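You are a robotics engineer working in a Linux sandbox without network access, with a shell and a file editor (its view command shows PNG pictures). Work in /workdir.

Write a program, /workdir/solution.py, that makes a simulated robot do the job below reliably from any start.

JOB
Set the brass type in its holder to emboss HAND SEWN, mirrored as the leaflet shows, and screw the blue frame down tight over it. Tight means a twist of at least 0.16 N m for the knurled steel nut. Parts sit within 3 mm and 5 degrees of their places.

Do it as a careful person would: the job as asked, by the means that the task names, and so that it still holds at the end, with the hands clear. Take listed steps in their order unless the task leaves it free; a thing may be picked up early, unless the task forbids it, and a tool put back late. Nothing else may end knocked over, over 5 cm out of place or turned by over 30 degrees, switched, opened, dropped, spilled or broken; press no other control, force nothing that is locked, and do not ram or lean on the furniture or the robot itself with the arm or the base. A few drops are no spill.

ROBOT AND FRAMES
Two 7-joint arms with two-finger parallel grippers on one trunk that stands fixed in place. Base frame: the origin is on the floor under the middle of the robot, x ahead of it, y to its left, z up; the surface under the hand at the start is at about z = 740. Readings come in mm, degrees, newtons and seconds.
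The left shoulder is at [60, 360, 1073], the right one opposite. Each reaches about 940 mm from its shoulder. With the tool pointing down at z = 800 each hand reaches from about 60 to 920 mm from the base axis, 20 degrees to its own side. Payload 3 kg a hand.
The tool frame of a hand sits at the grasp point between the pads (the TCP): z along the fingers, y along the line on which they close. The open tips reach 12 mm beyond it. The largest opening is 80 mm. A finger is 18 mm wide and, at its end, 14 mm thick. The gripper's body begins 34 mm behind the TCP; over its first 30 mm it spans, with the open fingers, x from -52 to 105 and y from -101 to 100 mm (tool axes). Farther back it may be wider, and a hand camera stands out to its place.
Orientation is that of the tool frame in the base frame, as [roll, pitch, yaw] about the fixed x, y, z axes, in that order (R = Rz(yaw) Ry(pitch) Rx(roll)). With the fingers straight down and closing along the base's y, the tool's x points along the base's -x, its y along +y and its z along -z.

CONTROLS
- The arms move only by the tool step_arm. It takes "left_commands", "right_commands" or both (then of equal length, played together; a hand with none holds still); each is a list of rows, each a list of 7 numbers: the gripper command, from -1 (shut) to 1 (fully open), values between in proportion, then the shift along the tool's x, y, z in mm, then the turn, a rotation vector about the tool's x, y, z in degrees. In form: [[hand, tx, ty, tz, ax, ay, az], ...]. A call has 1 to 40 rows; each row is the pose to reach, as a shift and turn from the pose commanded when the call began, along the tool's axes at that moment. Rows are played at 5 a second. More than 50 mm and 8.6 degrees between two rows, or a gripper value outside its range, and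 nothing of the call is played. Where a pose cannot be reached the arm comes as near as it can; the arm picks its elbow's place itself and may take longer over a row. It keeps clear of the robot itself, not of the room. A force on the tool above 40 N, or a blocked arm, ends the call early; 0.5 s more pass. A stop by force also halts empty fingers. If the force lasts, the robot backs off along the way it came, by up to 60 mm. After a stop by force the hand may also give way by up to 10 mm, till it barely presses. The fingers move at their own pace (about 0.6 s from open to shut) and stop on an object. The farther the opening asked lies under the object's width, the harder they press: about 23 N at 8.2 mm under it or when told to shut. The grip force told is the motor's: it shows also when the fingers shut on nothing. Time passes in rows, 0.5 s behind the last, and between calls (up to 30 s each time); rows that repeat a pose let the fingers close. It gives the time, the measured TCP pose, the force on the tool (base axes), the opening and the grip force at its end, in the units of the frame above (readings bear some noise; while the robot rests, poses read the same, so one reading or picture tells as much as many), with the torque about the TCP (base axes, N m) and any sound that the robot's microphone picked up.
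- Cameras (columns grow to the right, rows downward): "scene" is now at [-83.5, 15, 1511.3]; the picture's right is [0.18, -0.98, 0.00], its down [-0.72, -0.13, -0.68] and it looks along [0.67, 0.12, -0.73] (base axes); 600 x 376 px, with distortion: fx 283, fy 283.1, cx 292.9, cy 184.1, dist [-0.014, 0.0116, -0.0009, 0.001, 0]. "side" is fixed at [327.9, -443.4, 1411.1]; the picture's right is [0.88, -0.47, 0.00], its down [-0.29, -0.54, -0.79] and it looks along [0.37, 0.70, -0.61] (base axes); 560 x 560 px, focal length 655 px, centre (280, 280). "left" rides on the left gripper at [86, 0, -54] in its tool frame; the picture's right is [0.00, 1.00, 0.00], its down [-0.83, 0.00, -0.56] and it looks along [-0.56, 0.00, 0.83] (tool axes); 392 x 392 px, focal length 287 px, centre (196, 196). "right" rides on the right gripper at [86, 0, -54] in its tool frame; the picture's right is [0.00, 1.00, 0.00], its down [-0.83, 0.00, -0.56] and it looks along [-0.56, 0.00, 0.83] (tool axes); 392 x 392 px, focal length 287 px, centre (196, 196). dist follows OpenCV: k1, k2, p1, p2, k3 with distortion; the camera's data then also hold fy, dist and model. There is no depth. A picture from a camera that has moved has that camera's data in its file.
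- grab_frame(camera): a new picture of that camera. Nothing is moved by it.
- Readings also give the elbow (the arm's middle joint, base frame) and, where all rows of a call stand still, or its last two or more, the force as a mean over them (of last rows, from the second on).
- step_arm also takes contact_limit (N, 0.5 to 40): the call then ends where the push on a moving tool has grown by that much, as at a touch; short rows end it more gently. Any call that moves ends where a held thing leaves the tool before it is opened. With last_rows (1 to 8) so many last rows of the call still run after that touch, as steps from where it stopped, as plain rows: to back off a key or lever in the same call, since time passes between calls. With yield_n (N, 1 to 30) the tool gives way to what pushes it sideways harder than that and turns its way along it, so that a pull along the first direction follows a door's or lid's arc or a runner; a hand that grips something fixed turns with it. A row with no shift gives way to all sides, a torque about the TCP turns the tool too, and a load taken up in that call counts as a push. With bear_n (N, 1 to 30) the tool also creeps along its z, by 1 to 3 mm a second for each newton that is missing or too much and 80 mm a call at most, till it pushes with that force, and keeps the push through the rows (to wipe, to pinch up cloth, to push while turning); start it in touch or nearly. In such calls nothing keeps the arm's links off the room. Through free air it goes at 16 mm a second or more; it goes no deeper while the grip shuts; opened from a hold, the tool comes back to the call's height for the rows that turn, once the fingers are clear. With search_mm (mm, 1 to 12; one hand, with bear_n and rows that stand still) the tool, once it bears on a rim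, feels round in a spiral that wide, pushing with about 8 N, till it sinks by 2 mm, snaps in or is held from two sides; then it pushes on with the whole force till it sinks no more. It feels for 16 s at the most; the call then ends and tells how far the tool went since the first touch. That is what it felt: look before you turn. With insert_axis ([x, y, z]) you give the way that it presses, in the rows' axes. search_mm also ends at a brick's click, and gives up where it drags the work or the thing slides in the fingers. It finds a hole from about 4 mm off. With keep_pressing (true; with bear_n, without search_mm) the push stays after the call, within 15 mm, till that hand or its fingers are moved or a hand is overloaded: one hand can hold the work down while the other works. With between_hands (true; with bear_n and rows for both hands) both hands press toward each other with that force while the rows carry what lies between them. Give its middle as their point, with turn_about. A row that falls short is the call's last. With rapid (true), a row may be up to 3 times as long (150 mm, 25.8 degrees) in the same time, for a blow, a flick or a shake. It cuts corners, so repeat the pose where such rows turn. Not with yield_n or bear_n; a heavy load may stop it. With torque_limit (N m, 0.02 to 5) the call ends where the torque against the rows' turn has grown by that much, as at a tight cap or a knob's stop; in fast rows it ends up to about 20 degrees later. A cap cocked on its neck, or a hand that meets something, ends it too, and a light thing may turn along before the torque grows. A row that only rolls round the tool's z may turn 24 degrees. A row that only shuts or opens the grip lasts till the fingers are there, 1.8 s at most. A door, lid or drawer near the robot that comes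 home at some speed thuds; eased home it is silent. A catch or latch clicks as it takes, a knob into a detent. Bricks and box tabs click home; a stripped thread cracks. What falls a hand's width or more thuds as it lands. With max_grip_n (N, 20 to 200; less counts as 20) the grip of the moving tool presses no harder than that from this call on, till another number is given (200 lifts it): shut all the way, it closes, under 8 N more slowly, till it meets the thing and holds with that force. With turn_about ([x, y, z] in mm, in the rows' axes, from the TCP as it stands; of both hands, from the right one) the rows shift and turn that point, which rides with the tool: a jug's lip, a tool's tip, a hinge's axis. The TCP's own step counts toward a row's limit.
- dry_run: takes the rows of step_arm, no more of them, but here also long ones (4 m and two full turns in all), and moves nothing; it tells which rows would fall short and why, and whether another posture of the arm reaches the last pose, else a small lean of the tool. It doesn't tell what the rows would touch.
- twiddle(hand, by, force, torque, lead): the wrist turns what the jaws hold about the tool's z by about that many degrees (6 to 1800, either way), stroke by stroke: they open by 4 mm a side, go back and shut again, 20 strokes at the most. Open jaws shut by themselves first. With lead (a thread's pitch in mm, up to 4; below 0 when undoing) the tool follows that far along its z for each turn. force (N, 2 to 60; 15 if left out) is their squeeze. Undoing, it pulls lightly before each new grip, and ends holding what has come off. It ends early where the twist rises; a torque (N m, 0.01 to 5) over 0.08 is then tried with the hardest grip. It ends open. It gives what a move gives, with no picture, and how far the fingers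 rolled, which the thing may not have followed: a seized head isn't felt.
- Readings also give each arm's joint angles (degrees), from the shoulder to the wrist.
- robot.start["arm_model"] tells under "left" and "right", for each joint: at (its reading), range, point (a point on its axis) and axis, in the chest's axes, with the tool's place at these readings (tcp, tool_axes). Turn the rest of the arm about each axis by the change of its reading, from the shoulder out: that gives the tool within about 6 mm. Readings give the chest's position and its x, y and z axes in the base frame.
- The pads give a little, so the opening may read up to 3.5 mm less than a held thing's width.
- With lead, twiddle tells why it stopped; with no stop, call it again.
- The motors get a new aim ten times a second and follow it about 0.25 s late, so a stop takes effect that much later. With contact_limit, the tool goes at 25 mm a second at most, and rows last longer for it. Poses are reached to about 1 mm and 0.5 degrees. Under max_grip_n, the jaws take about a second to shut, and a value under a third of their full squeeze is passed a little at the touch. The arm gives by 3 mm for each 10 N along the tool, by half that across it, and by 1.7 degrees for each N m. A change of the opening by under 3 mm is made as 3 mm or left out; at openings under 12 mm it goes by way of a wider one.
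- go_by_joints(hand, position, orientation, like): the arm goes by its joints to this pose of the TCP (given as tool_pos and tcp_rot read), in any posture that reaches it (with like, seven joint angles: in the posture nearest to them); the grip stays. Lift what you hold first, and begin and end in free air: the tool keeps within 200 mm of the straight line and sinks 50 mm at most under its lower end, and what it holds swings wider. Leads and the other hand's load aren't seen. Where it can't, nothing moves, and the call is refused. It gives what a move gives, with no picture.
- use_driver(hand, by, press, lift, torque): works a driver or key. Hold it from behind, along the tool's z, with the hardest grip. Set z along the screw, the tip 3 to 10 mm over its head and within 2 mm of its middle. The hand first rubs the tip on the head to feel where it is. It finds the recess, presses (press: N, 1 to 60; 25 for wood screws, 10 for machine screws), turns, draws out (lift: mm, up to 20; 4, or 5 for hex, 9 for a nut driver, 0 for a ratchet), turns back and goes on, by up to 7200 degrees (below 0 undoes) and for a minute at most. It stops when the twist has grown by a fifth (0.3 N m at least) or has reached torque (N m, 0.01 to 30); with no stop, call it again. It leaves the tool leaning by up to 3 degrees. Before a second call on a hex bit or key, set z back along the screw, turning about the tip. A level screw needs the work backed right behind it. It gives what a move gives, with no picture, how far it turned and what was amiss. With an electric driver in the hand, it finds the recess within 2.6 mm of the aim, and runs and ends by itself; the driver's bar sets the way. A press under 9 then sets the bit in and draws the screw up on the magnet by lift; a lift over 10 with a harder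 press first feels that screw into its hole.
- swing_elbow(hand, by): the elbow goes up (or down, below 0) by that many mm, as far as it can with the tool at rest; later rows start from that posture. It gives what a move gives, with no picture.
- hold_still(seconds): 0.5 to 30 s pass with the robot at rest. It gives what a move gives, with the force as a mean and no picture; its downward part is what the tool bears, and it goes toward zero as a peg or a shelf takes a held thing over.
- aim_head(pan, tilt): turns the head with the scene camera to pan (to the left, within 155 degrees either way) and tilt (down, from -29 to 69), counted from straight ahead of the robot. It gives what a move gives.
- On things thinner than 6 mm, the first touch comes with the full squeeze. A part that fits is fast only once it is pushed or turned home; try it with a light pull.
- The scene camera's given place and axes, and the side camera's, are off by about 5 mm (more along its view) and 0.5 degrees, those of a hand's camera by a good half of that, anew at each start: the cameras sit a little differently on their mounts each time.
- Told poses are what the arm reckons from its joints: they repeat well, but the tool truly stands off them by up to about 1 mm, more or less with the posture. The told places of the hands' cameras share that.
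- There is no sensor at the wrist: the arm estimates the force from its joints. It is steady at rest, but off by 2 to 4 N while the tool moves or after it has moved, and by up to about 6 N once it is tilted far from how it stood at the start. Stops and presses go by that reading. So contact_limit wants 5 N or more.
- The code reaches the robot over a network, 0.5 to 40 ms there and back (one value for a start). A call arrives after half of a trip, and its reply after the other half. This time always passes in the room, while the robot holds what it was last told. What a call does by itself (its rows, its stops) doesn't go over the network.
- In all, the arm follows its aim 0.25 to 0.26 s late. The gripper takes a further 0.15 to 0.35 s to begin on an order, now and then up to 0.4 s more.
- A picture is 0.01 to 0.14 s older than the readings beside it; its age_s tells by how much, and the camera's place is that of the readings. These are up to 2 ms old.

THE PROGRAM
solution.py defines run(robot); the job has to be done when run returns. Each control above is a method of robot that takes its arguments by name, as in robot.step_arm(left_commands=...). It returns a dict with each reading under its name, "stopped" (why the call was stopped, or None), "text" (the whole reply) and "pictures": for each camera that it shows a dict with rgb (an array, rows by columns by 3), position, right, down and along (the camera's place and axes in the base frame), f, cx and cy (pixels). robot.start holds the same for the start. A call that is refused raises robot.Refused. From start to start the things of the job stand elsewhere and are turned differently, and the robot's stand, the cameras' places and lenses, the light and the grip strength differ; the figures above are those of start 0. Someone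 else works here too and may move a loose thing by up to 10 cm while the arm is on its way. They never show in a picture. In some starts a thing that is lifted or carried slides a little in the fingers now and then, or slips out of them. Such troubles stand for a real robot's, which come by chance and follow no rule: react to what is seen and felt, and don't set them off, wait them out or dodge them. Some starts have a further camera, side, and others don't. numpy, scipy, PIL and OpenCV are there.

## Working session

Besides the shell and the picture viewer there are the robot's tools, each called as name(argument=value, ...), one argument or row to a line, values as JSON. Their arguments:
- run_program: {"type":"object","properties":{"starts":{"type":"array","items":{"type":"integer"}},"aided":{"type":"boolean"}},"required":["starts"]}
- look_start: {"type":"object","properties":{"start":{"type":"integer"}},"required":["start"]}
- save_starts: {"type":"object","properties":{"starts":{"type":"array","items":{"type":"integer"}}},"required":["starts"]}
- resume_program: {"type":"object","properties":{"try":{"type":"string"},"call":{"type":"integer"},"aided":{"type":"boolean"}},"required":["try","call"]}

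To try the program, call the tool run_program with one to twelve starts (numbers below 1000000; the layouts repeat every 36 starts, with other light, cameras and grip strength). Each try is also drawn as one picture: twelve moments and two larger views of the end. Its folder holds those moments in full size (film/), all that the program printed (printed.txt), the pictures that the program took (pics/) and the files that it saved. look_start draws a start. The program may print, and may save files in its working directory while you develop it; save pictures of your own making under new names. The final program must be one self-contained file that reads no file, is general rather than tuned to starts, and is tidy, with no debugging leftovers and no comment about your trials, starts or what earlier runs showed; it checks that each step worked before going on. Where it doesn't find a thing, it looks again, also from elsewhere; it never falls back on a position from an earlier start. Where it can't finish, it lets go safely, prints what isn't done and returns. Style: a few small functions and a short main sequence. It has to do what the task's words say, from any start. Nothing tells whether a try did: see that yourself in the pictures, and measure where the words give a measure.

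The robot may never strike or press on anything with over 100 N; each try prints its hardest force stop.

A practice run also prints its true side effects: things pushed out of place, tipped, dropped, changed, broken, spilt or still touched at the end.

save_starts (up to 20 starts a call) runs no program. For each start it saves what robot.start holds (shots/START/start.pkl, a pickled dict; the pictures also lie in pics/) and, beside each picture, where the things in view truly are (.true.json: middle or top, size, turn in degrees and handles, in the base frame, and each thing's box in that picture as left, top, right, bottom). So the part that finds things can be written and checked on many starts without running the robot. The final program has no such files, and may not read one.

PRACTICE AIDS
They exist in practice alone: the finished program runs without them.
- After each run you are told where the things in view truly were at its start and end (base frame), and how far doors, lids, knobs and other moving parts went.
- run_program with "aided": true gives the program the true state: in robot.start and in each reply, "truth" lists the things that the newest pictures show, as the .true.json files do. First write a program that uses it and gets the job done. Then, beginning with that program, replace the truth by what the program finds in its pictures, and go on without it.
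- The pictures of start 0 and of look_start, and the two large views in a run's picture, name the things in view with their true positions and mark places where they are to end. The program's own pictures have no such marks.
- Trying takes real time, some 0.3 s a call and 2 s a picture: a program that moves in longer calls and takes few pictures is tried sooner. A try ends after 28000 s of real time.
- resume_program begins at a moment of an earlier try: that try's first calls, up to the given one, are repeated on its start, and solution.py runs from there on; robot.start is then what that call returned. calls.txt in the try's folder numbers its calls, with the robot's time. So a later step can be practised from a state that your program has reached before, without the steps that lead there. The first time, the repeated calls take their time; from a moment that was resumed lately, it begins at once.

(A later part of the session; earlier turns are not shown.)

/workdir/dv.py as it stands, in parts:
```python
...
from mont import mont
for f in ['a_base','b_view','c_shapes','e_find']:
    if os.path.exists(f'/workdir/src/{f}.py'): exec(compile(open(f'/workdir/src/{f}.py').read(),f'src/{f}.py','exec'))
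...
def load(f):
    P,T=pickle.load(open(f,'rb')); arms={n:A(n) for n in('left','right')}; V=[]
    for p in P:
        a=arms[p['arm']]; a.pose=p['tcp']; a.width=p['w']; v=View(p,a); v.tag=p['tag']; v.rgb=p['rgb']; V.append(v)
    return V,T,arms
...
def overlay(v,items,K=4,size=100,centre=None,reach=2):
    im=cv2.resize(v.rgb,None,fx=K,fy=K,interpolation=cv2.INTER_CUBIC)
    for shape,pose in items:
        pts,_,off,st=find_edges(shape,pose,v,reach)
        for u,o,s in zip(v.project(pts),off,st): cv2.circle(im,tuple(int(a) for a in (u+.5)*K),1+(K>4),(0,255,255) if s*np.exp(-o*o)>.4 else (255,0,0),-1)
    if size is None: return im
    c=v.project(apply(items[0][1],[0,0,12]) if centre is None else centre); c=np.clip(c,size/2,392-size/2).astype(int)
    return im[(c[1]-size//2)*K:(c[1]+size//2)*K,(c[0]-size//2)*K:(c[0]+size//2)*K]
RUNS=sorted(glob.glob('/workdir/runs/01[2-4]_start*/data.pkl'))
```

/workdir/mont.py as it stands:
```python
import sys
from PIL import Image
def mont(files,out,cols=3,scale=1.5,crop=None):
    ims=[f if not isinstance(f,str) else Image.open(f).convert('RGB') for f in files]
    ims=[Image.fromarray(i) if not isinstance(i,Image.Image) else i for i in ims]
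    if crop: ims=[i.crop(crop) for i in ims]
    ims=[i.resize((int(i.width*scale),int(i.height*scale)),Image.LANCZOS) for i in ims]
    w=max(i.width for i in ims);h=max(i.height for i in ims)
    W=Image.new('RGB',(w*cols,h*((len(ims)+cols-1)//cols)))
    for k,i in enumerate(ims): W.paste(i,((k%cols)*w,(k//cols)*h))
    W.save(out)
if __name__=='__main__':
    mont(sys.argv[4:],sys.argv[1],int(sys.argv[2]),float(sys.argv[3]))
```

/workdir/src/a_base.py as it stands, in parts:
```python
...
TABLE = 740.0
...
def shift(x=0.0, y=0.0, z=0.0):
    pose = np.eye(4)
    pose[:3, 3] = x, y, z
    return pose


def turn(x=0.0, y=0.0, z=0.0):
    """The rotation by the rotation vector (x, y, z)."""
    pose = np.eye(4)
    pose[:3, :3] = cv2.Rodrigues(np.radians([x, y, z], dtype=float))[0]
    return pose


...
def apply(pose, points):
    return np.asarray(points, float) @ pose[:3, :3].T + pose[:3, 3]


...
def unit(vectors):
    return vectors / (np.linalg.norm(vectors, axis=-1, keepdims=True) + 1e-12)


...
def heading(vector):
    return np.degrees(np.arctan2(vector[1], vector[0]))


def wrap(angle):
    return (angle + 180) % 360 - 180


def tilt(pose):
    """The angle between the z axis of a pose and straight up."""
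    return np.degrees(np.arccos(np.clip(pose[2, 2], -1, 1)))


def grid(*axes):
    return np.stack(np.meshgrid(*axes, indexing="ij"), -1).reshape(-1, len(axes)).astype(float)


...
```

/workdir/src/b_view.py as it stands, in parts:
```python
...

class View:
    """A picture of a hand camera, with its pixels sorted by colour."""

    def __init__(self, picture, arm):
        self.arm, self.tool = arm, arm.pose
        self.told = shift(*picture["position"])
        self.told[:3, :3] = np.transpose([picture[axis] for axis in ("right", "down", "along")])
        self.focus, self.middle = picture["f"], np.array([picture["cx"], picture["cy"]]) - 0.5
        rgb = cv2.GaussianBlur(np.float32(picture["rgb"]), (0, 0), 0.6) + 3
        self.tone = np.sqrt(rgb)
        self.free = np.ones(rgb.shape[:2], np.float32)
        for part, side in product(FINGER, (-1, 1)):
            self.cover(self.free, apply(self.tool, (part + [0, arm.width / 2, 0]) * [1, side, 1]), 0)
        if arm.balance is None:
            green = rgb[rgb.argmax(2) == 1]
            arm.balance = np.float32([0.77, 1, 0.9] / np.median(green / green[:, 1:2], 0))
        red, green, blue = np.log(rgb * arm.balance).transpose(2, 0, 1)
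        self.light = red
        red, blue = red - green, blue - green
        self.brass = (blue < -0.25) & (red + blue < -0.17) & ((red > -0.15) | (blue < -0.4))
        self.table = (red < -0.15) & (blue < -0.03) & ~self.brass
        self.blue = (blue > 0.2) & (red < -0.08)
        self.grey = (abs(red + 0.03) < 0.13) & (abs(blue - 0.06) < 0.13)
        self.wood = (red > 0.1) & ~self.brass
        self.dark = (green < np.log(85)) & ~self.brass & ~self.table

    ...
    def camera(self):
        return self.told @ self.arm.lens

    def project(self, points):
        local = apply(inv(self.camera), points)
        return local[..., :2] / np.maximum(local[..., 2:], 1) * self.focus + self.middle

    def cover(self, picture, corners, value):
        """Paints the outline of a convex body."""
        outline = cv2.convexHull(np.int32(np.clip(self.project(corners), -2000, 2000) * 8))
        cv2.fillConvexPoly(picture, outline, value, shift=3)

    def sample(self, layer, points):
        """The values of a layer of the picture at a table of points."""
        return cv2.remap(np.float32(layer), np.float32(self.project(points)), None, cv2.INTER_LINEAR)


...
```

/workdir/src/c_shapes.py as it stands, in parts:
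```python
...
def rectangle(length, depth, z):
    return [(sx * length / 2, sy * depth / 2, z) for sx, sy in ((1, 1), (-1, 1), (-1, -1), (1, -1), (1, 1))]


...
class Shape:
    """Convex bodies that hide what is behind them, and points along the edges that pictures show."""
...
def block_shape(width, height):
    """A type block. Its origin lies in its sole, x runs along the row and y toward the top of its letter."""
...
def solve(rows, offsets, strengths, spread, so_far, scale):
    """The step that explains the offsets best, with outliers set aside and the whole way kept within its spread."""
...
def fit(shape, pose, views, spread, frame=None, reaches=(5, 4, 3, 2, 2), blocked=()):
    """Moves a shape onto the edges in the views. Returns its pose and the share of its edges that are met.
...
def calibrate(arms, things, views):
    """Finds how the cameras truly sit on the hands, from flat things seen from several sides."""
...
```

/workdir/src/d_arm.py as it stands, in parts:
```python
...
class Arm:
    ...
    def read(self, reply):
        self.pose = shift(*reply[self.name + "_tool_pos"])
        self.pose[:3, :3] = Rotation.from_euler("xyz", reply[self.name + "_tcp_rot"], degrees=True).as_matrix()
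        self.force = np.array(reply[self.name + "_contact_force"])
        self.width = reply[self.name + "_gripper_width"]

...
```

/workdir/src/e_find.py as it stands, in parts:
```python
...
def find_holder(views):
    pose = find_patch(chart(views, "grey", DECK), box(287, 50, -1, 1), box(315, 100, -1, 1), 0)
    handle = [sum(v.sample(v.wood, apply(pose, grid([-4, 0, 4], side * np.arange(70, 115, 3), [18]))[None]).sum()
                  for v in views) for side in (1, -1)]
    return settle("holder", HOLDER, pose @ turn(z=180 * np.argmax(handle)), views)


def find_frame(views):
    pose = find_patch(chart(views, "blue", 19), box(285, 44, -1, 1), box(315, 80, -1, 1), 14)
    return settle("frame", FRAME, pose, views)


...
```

View /workdir/v/a.png

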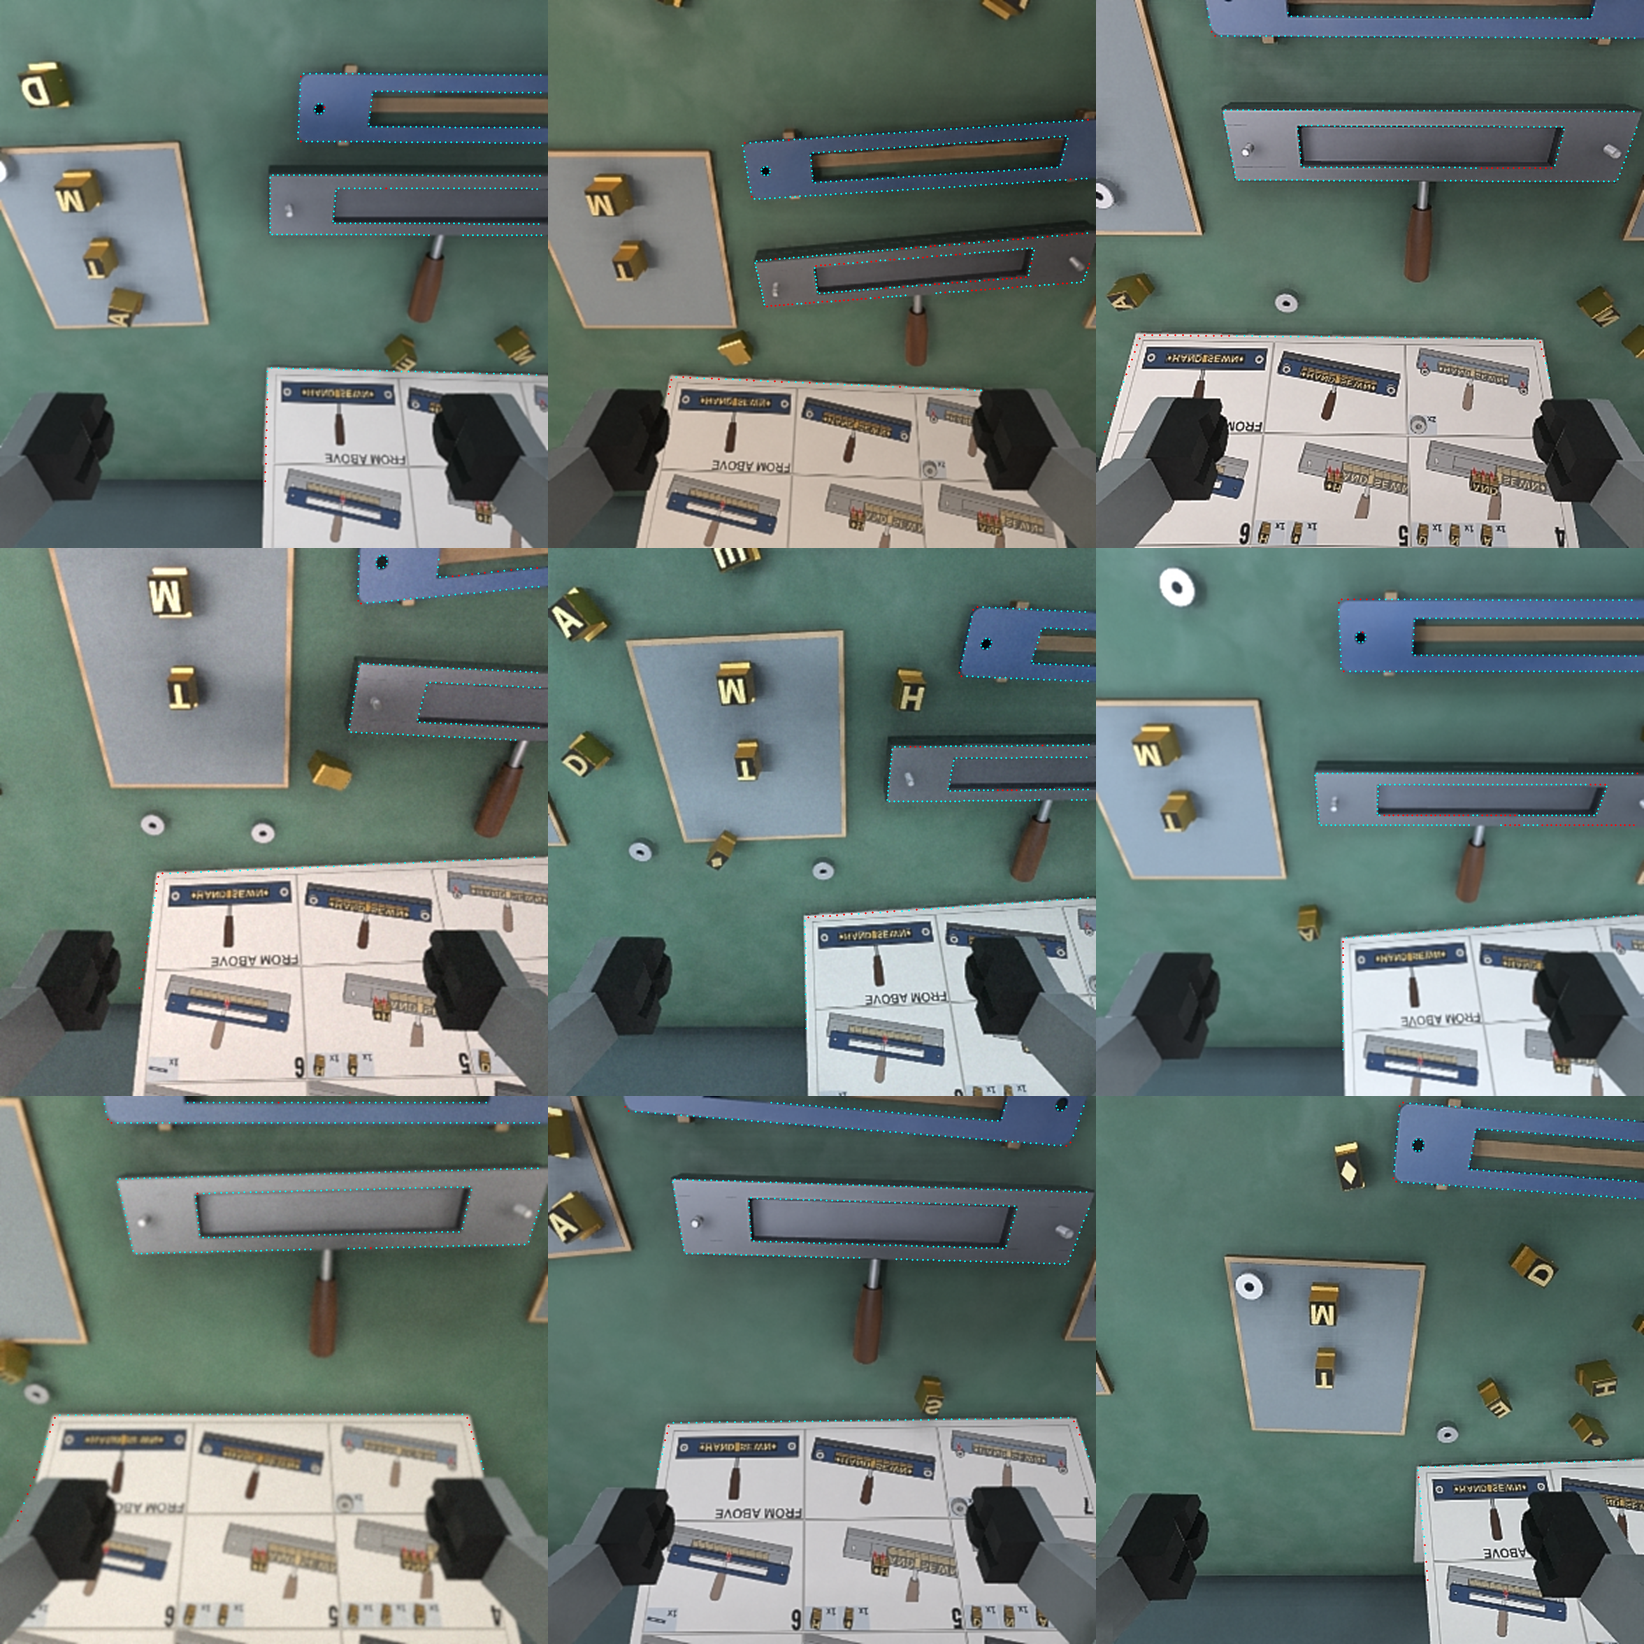

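```bash
cd /workdir && sed -i '/^    print(name,met)/d' src/e_find.py && cat > t2.py <<'E'
from dv import *
W=dict(diamond=14,n=16.4,w=25,e=15.6,s=16,d=17.7,a=19.1,h=17.2,m=20,b=18,t=15)
acc={}; errs={}
G=grid(np.arange(12,-12.01,-.1),np.arange(-14,14.01,.1),[32]).reshape(241,281,3)[...,[1,0,2]]
for f in RUNS:
    V,T,arms=load(f); S=[v for v in V if v.tag=='survey']
    h,fr=find_holder(S),find_frame(S); calibrate(list(arms.values()),[h,fr],V)
    for t in T:
        if 'type block' not in t['name'] or t['tilt']>1: continue
        n=t['name'].split()[0 if 'diamond' in t['name'] else 1]
        vs=[v for v in V if v.tag!='survey' and v.tag[0]==t['name'] and list(v.tag[1])==t['centre']]
        if not vs: continue
        p0=shift(*t['centre'][:2],t['foot_top_z'][0])@turn(z=t['yaw'])
        sc=[]
        for dw in np.arange(-1.5,1.6,.25):
            p,m=fit(block_shape(W[n]+dw,29),p0,vs,(5,5,2,.01,.01,5),reaches=(6,5,4,3,2,2)); sc.append((m,dw,p))
        best=max(sc,key=lambda s:s[0]); m,_,p=sc[6]
        errs.setdefault(n,[]).append(np.r_[m,best[1],(p-p0)[:3,3],wrap(heading(p[:,0])-t['yaw'])])
        v=vs[0]; im=v.sample(v.tone[...,0]**2,apply(p,G))
        acc.setdefault(n,[]).append(im)
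for n,e in errs.items(): print(n,len(e),np.median(e,0),np.std(e,0))
pickle.dump(acc,open('glyphs_raw.pkl','wb'))
ims=[]
for n,a in acc.items():
    for im in a[:8]: ims.append(np.uint8(np.clip(im,0,255)))
    ims+= [np.zeros_like(ims[0])]*(8-len(a[:8]))
mont(ims,'v/a.png',16,.4)
E
time python3 t2.py
```

```text
diamond 17 [ 0.83  0.    0.68  0.08  0.84 -0.11] [0.03 0.16 0.85 0.86 0.38 0.3 ]
n 15 [ 0.79  0.25  0.63 -0.16  0.63 -0.04] [0.06 0.14 0.86 0.77 0.4  0.43]
w 7 [0.81 0.   0.46 0.64 0.64 0.02] [0.04 0.22 0.5  0.74 0.5  0.27]
e 8 [ 0.8  -0.12  0.47 -0.16  0.8  -0.1 ] [0.05 0.12 0.85 0.89 0.33 0.27]
s 7 [ 0.81  0.    0.47  0.21  0.91 -0.15] [0.06 0.19 0.81 1.02 0.46 0.34]
d 7 [ 0.75 -0.25  0.78  0.02  0.92 -0.13] [0.03 0.11 0.62 0.89 0.35 0.46]
a 8 [ 0.83  0.    0.31 -0.07  0.73 -0.21] [0.03 0.   0.83 0.62 0.39 0.28]
h 9 [ 0.78 -0.25  0.39  0.33  0.86 -0.36] [0.04 0.21 0.92 0.71 0.58 0.6 ]
b 9 [0.82 0.   0.61 0.25 0.48 0.04] [0.04 0.08 0.47 0.82 0.46 0.31]
m 9 [ 0.75  0.25  0.46 -0.75  0.85 -0.22] [0.04 0.12 0.85 0.66 0.33 0.32]
t 4 [ 0.78 -0.25 -0.63 -0.58  0.98  0.31] [0.06 0.11 0.31 0.8  0.22 0.28]
real	0m37.099s
user	0m41.638s
sys	0m0.627s
```

View /workdir/v/a.png

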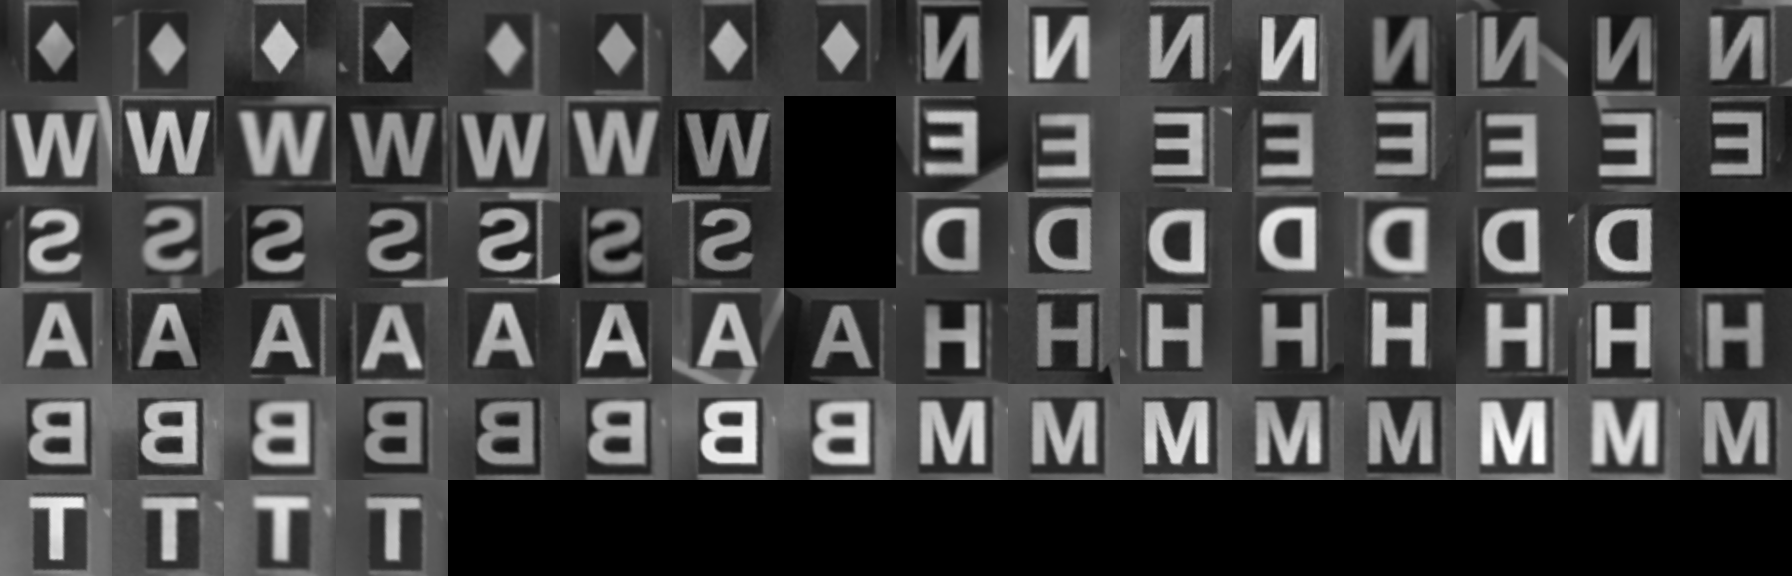

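```bash
cd /workdir && cat > t3.py <<'E'
import pickle,numpy as np,cv2
from mont import mont
acc=pickle.load(open('glyphs_raw.pkl','rb')); ims=[]
for n,a in acc.items():
    N=[]
    for im in a:
        c=im[35:205,141-55:141+55]; lo,hi=np.percentile(c,[8,93]); N.append(np.float32(np.clip((im-lo)/(hi-lo),0,1.2)))
    m=np.mean(N,0)
    for it in range(2):
        out=[]
        for im in N:
            r=cv2.matchTemplate(im,m[30:-30,70:-70],cv2.TM_CCOEFF_NORMED); _,_,_,(x,y)=cv2.minMaxLoc(r)
            out.append(np.roll(im,(30-y,70-x),(0,1)))
        m=np.mean(out,0)
    b=np.uint8(m>.6); k,lab,st,_=cv2.connectedComponentsWithStats(cv2.morphologyEx(b,cv2.MORPH_OPEN,np.ones((7,7)))); j=1+st[1:,4].argmax(); b=np.uint8(lab==j)
    x,y,w,h,_=st[j]; cx,cy=x+w/2-.5,y+h/2-.5
    cs,_=cv2.findContours(b,cv2.RETR_LIST,cv2.CHAIN_APPROX_NONE)
    print(n,w,h,round(cx-140,1),round(cy-120,1),[' '.join('%d,%d'%(round(cx-u),round(cy-v)) for u,v in cv2.approxPolyDP(c,3 if n=='s' else 6,True)[:,0]) for c in cs])
    ims.append(np.uint8(np.clip(m*210,0,255)))
mont(ims,'v/a.png',6,1)
E
python3 t3.py
```

```text
diamond 91 123 0.0 -1.0 ['3,61 45,-3 -3,-61 -45,3']
n 135 156 1.0 0.5 ['65,76 66,-76 25,-74 -33,28 -37,-74 -63,-78 -65,74 -25,72 34,-28 38,74']
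w 209 156 0.0 0.5 ['103,76 64,-76 26,-74 0,28 -27,-74 -67,-74 -103,76 -71,74 -46,-30 -17,76 20,74 46,-30 72,74']
e 128 157 0.5 1.0 ['56,76 54,52 -28,49 -26,15 46,14 52,-8 -26,-12 -30,-45 58,-52 62,-75 -62,-76 -62,75']
s 131 157 -1.0 1.0 ['34,73 52,60 59,47 58,39 33,35 18,50 -4,54 -20,50 -28,36 -25,28 -14,20 40,6 54,-3 65,-27 60,-54 46,-68 19,-77 -25,-76 -44,-69 -60,-55 -64,-35 -37,-32 -17,-51 10,-53 30,-43 32,-30 17,-16 -32,-4 -50,7 -60,28 -55,55 -43,68 -22,76 3,78']
d 139 157 -2.0 0.0 ['5,49 -36,47 -31,-52 7,-49 33,-21 32,24', '47,59 69,13 66,-26 52,-53 16,-75 -66,-77 -68,74 1,77']
a 146 156 0.5 -0.5 ['0,42 -16,-12 20,-10', '18,76 72,-76 44,-76 28,-38 -24,-38 -44,-76 -72,-76 -20,74']
h 135 157 0.0 -1.0 ['64,77 66,-75 34,-75 29,-12 -20,-11 -33,-17 -34,-75 -64,-77 -66,76 -34,75 -31,18 27,16 34,75']
b 140 156 2.5 1.5 ['34,-24 16,-10 -30,-10 -34,-48 22,-50 34,-40', '26,40 12,52 -28,52 -36,22 -30,16 12,16 24,24', '-66,76 20,76 56,58 60,28 42,4 64,-14 70,-38 54,-66 24,-78 -70,-74']
m 160 156 1.5 1.5 ['-76,76 -32,72 0,-24 34,72 76,74 78,-76 50,-74 46,22 8,-78 -12,-74 -46,20 -48,-72 -76,-76']
t 137 156 3.0 1.5 ['63,78 66,54 18,46 18,-70 -12,-78 -17,46 -65,52 -68,70 -61,78']
```

View /workdir/v/a.png

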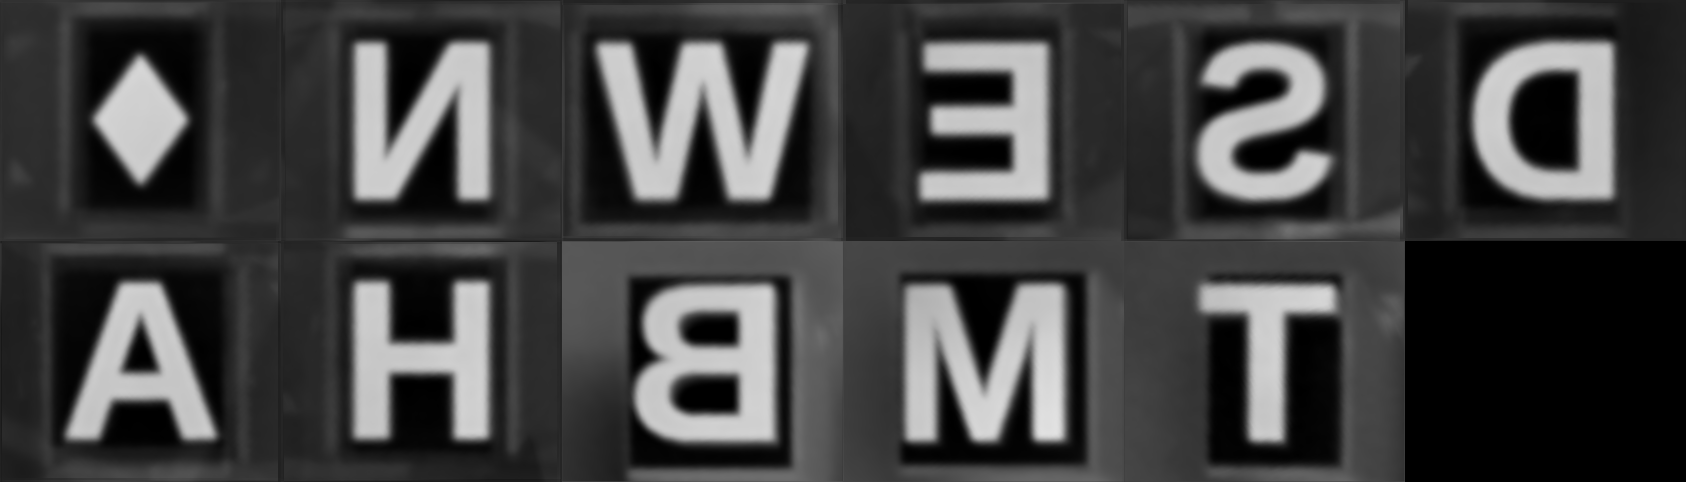

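```bash
cd /workdir
cat > src/f_parts.py <<'E'

# The width of each sign's block, and its outlines as it prints, in tenths of a mm.
SIGNS = {
    "diamond": (14.0, "0,66 48,0 0,-66 -48,0"),
    "blank": (12.0, ""),
    "A": (19.1, "19,78 75,-78 42,-78 28,-39 -28,-39 -42,-78 -75,-78 -19,78; 0,46 -18,-12 18,-12"),
    "B": (18.0, "-69,78 20,78 56,60 60,28 42,4 64,-14 70,-40 54,-68 24,-78 -69,-78; "
                "34,-22 16,-10 -34,-10 -34,-51 22,-51 34,-40; 26,42 12,52 -34,52 -34,16 12,16 25,25"),
    "D": (17.7, "-69,78 5,78 47,60 69,15 67,-26 52,-55 16,-78 -69,-78; -35,50 7,50 33,25 33,-22 7,-51 -35,-51"),
    "E": (15.6, "-63,78 57,78 57,51 -28,51 -28,15 51,15 51,-12 -28,-12 -28,-50 63,-50 63,-78 -63,-78"),
    "H": (17.2, "-66,78 -33,78 -33,16 33,16 33,78 66,78 66,-78 33,-78 33,-13 -33,-13 -33,-78 -66,-78"),
    "M": (20.0, "-79,78 -32,78 0,-30 32,78 79,78 79,-78 48,-78 48,30 12,-78 -12,-78 -48,30 -48,-78 -79,-78"),
    "N": (16.4, "66,78 66,-78 26,-78 -35,35 -35,-78 -66,-78 -66,78 -26,78 35,-35 35,78"),
    "S": (16.0, "34,74 52,61 60,47 59,39 32,34 18,50 -4,54 -20,50 -28,36 -25,28 -14,20 40,7 55,-3 66,-27 61,-54 46,-69 "
                "19,-78 -25,-77 -44,-70 -61,-55 -66,-35 -36,-31 -17,-51 10,-53 30,-43 32,-30 17,-17 -32,-5 -51,7 -61,28 "
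                "-56,55 -43,69 -22,77 3,79"),
    "T": (15.2, "-67,78 67,78 67,50 17,50 17,-78 -17,-78 -17,50 -67,50"),
    "W": (25.0, "105,78 66,-78 26,-78 0,35 -26,-78 -66,-78 -105,78 -72,78 -46,-36 -18,78 18,78 46,-36 72,78"),
}
UNREAD = "unread"
BLOCKS = {sign: block_shape(width, 26 if sign == "blank" else 29) for sign, (width, _) in SIGNS.items()}
FACE = grid(np.arange(-14, 14.1, 0.25), np.arange(-11, 11.1, 0.25), [32]).reshape(113, 89, 3)


def draw_sign(width, outlines):
    """The mirrored sign as FACE samples it."""
    half = int(width * 2 - 3)
    picture = np.zeros(((2 * half + 1) * 5, 75 * 5), np.uint8)
    corners = [np.int32([corner.split(",") for corner in outline.split()]) for outline in outlines.split(";")]
    cv2.fillPoly(picture, [np.int32(c[:, ::-1] * [2, -2] + [187, half * 5 + 2]) for c in corners], 255)
    return cv2.GaussianBlur(np.float32(cv2.resize(picture, None, fx=0.2, fy=0.2, interpolation=cv2.INTER_AREA)), (0, 0), 1.2)


GLYPHS = {sign: draw_sign(*data) for sign, data in SIGNS.items() if sign != "blank"}


def read_sign(pose, views):
    """How well the best sign matches the block's face, that sign, and the pose turned to suit it."""
    facing = np.array([unit(v.camera[:3, 3] - apply(pose, [0, 0, 30])) @ pose[:3, 2] for v in views])
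    weights = np.clip(facing - 0.35, 0, 1) ** 2
    readings = [(0.0, UNREAD, pose)]
    for turned in (pose, pose @ turn(z=180)) if weights.any() else ():
        faces = [v.sample(v.tone[..., 0], apply(turned, FACE)) for v in views]
        for sign, glyph in GLYPHS.items():
            edge = (len(FACE) - len(glyph)) // 2 - 7
            matches = [cv2.matchTemplate(face[edge:len(FACE) - edge], glyph, cv2.TM_CCOEFF_NORMED).max() for face in faces]
            readings.append((np.average(matches, weights=weights), sign, turned))
    return max(readings, key=lambda reading: reading[0])


def cover_best(shape, pose, views, scores):
    """Shifts a shape to where its outline covers the most of a score in each view. Returns that sum and the pose."""
    middle = apply(pose, np.mean(shape.bodies, (0, 1)))
    total, across, places = 0, [], []
    for view, score in zip(views, scores):
        scale = view.focus / np.linalg.norm(middle - view.camera[:3, 3])
        half, play = int(30 * scale), int(9 * scale)
        pixel = view.project(middle)
        outline = np.zeros((2 * half + 1, 2 * half + 1), np.float32)
        for body in shape.bodies:
            paint(outline, view.project(apply(pose, body)) - pixel + half, 1)
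        window = cv2.getRectSubPix(score, (2 * (half + play) + 1,) * 2, tuple(pixel))
        _, best, _, offset = cv2.minMaxLoc(cv2.matchTemplate(window, outline, cv2.TM_CCORR))
        ray = unit(view.camera[:3, :3] @ [*(pixel + offset - play - view.middle), view.focus])
        across.append(np.eye(3) - np.outer(ray, ray))
        places.append(across[-1] @ (view.camera[:3, 3] - middle))
        total += best / scale ** 2
    return total / len(views), shift(*np.linalg.solve(sum(across) + 1e-3 * np.eye(3), sum(places))) @ pose


def brass_middle(spot, views):
    """The middle of the brass that all views show near a spot."""
    points = grid(*[np.arange(-24, 25, 3)] * 2, np.arange(2, 40, 3))
    for _ in range(3):
        near = points + [*spot[:2], TABLE]
        brass = np.prod([v.sample(v.brass, near[None])[0] for v in views], 0) * (np.hypot(*points[:, :2].T) < 24)
        if brass.sum() < 40:
            return None
        spot = brass @ near / brass.sum()
    return spot


def find_block(spot, views):
    """The type block near a spot, standing, leaning or lying; None if there is none."""
    middle = brass_middle(spot, views)
    if middle is None:
        return None
    scores = [np.float32(2.0 * v.brass + v.dark - 1) * v.free for v in views]
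    attitudes = [(turn(x=0), 180), (turn(x=180), 180), (turn(y=90), 360), (turn(x=100), 360), (turn(x=25), 360), (turn(y=25), 360)]
    guesses = []
    for attitude, span in attitudes:
        for yaw in range(0, span, 18):
            pose = shift(*middle) @ turn(z=yaw) @ attitude @ shift(z=-14)
            guesses.append(max(((*cover_best(BLOCKS[sign], pose, views, scores), sign) for sign in ("blank", "E", "A", "W")),
                               key=lambda guess: guess[0]))
    guesses.sort(key=lambda guess: -guess[0])
    fits = sorted((fit_block(sign, pose, views) for _, pose, sign in guesses[:16]), key=lambda f: -f[0])
    fits = [fit_block(sign, pose, views) for _, _, pose in fits[:3] for sign in ("blank", "diamond", "S", "D", "M", "W")]
    met, sign, pose = max(fits, key=lambda f: f[0])
    return met, sign, pose


def fit_block(sign, pose, views):
    pose, met = fit(BLOCKS[sign], pose, views, (5, 5, 5, 6, 6, 10), shift(*apply(pose, [0, 0, 14])), (6, 5, 4, 3, 2, 2))
    return met, sign, pose
E
python3 - <<'E'
import re
s=open('/workdir/src/b_view.py').read()
s=s.replace('''    def cover(self, picture, corners, value):
        """Paints the outline of a convex body."""
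        outline = cv2.convexHull(np.int32(np.clip(self.project(corners), -2000, 2000) * 8))
        cv2.fillConvexPoly(picture, outline, value, shift=3)

''','')
s=s.replace("self.cover(self.free, apply(self.tool, (part + [0, arm.width / 2, 0]) * [1, side, 1]), 0)","paint(self.free, self.project(apply(self.tool, (part + [0, arm.width / 2, 0]) * [1, side, 1])), 0)")
s=s.replace('''class View:''','''def paint(picture, pixels, value):
    """Fills the convex outline of some pixels."""
    cv2.fillConvexPoly(picture, cv2.convexHull(np.int32(np.clip(pixels, -2000, 2000) * 8)), value, shift=3)


class View:''')
open('/workdir/src/b_view.py','w').write(s)
E
sed -i "s/'e_find'\]/'e_find','f_parts']/" dv.py
cat > t4.py <<'E'
from dv import *
from multiprocessing import Pool
cv2.setNumThreads(1)
def job(f):
    V,T,arms=load(f); S=[v for v in V if v.tag=='survey']; out=[]
    h,fr=find_holder(S),find_frame(S); calibrate(list(arms.values()),[h,fr],V)
    for t in T:
        if 'block' not in t['name']: continue
        vs=[v for v in V if v.tag!='survey' and v.tag[0]==t['name'] and list(v.tag[1])==t['centre']]
        if not vs: continue
        t0=time.time(); r=find_block(np.array(t['centre'])+[5,-4,0],vs); t0=time.time()-t0
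        if r is None: out.append((f[-16:-9],t,None)); continue
        met,sign,pose=r; q,s,p=read_sign(pose,vs)
        out.append((f[-16:-9],t,met,sign,p,q,s,t0,[overlay(v,[(BLOCKS[sign],p)],3,90) for v in vs]))
    return out
if __name__=='__main__':
    R=sum(Pool(2).map(job,RUNS),[]); ims=[]
    for r in R:
        t=r[1]; n=t['name'].split(); n=n[1].upper() if n[0]=='letter' else n[0]
        if r[2] is None: print(r); continue
        _,_,met,sign,p,q,s,t0,im=r
        e=apply(p,[0,0,13 if n=='blank' else 16])-t['centre']; dy=wrap(heading(p[:,0])-t['yaw'])
        if n in('N','H','diamond','blank'): dy=wrap(2*dy)/2
        bad=abs(e).max()>2.5 or abs(tilt(p)-t['tilt'])>4 or (t['tilt']<50 and (abs(dy)>3 or (s!=n and n!='blank')))
        if bad or t['tilt']>1 or met<.6 or (q<.85 and n!='blank') or n=='blank': print('BAD' if bad else '   ',r[0],n,t['tilt'],'|',sign,round(met,2),s,round(q,2),e,round(tilt(p)),round(dy,1),round(t0,1))
        if bad: ims+=im
    print(len(R))
    if ims: mont(ims[:36],'v/a.png',6,1)
E
export OMP_NUM_THREADS=1 OPENBLAS_NUM_THREADS=1; time python3 t4.py
```

```text
    start37 blank 0 | blank 0.8 A 0.42 [0.76 1.41 0.24] 0 0.2 1.3
BAD start40 S 90 | M 0.65 unread 0.0 [ 0.86  0.97 -1.3 ] 77 -156.8 1.3
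    start40 blank 0 | blank 0.79 E 0.41 [0.08 0.41 0.07] 0 -0.4 1.2
BAD start40 D 90 | D 0.71 unread 0.0 [ 0.37 -0.59  0.93] 85 -158.1 1.2
    start41 N 90 | D 0.67 T 0.51 [ 0.45  1.82 -0.8 ] 93 22.0 1.2
    start41 diamond 90 | diamond 0.72 unread 0.0 [ 0.09  0.95 -0.17] 93 12.3 1.2
    start42 blank 0 | blank 0.73 A 0.56 [-1.18 -0.8   1.07] 0 0.6 1.2
    start42 D 100 | D 0.68 unread 0.0 [-1.04 -0.5   0.83] 100 -179.7 1.2
    start45 N 21 | S 0.71 N 0.95 [ 0.91 -0.02  1.32] 21 -1.3 1.2
    start45 blank 0 | blank 0.77 A 0.52 [1.04 0.31 0.24] 0 -0.3 1.2
    start56 S 100 | S 0.68 unread 0.0 [ 1.14 -0.61  1.03] 97 1.9 1.2
    start56 blank 0 | blank 0.7 A 0.5 [ 0.54 -0.41  1.37] 2 0.8 1.2
    start58 W 21 | W 0.85 W 0.93 [-0.07  0.33  0.72] 21 -0.2 1.2
    start58 E 29 | S 0.71 E 0.84 [-0.19 -0.85  1.26] 30 0.6 1.3
    start58 blank 0 | blank 0.75 diamond 0.47 [-1.19 -0.79  0.67] 1 0.4 1.2
    start66 blank 22 | blank 0.67 A 0.49 [ 0.79 -0.34  0.56] 22 1.1 1.2
    start69 blank 0 | blank 0.84 E 0.41 [0.01 1.79 1.34] 0 0.6 1.1
117
real	1m31.156s
user	2m44.948s
sys	0m1.896s
```

View /workdir/v/a.png

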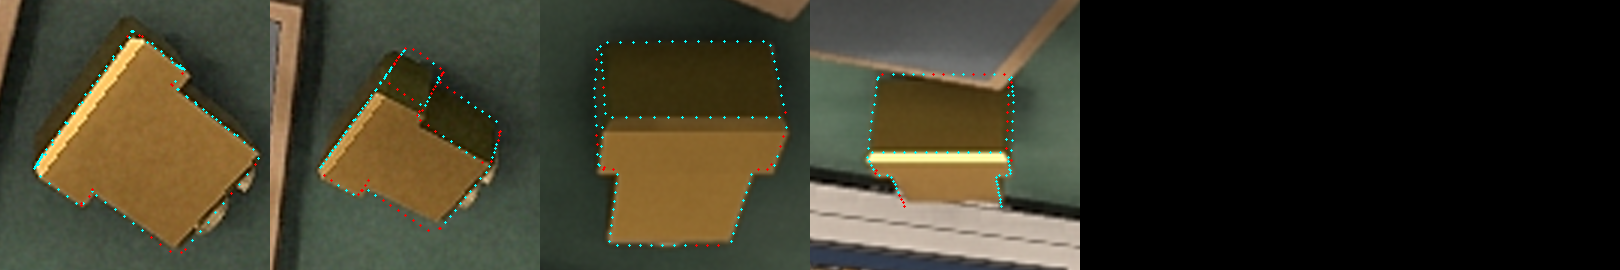

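```bash
cd /workdir && cat > t5.py <<'E'
from dv import *
cv2.setNumThreads(1)
def shp(w,d):
    sx,sy,sz,fx,fy,H,fh,F,D=d
    lines = [rectangle(w - 2*sx, F-2*sy, sz), rectangle(w - 2*fx, D-2*fy, H)]
    for a, b in product((-0.5, 0.5), repeat=2):
        lines += [[(a * w, b * dd, z) for dd, z in ((F, 1.5), (F, fh), (D, fh), (D, H - 1))]]
        lines += [[(a * w, b * dd, fh), (0, b * dd, fh)] for dd in (D, F)]
    return Shape([np.r_[box(w-3,24,0.3,.4),box(w - 0.4, 26.6, 1.8, 10.2)], box(w - 0.4, 20.4, 10.2, 28.5)], lines)
data=[]
for f in RUNS:
    V,T,arms=load(f); S=[v for v in V if v.tag=='survey']
    h,fr=find_holder(S),find_frame(S); calibrate(list(arms.values()),[h,fr],V)
    for t in T:
        if 'type block' not in t['name'] or t['tilt']>1: continue
        n=t['name'].split(); n=n[1].upper() if n[0]=='letter' else n[0]
        vs=[v for v in V if v.tag!='survey' and v.tag[0]==t['name'] and list(v.tag[1])==t['centre']]
        if vs: data.append((n,vs,shift(*t['centre'][:2],t['foot_top_z'][0])@turn(z=t['yaw'])))
data=[(n,vs,fit(BLOCKS[n],p,vs,(5,5,2,.01,.01,5))[0],p) for n,vs,p in data]
def score(d):
    sh={n:shp(SIGNS[n][0],d) for n in SIGNS}
    r=[fit(sh[n],p,vs,(5,5,2,.01,.01,5),reaches=(3,2)) for n,vs,p,_ in data]
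    return np.mean([m for _,m in r]),np.mean([p[2,3]-q[3][2,3] for (p,_),q in zip(r,data)])
d=np.array([.3,.3,.4,.7,.7,29,10.4,27,21]); best=score(d); print(best)
for st in(.3,.3,.15):
    for k in (0,1,2,3,4,5,6,7,8):
        for s in(st,-st):
            e=d.copy(); e[k]+=s; r=score(e)
            if r[0]>best[0]: d,best=e,r; break
    print(d,best)
E
export OMP_NUM_THREADS=1 OPENBLAS_NUM_THREADS=1; time python3 t5.py
```

```text
(np.float64(0.7861711486427612), np.float64(0.8053222036936996))
[ 0.3  0.3  0.4  0.7  0.7 29.3 10.1 27.  21. ] (np.float64(0.7928632450493653), np.float64(0.7015485327568615))
[ 0.3  0.3  0.7  0.7  0.7 29.3 10.1 27.3 21. ] (np.float64(0.7947156538067982), np.float64(0.6530014579003773))
[ 0.15  0.3   0.85  0.7   0.7  29.15 10.25 27.3  21.  ] (np.float64(0.7992037649181344), np.float64(0.6954683213118948))
real	0m39.042s
user	0m37.653s
sys	0m1.259s
```

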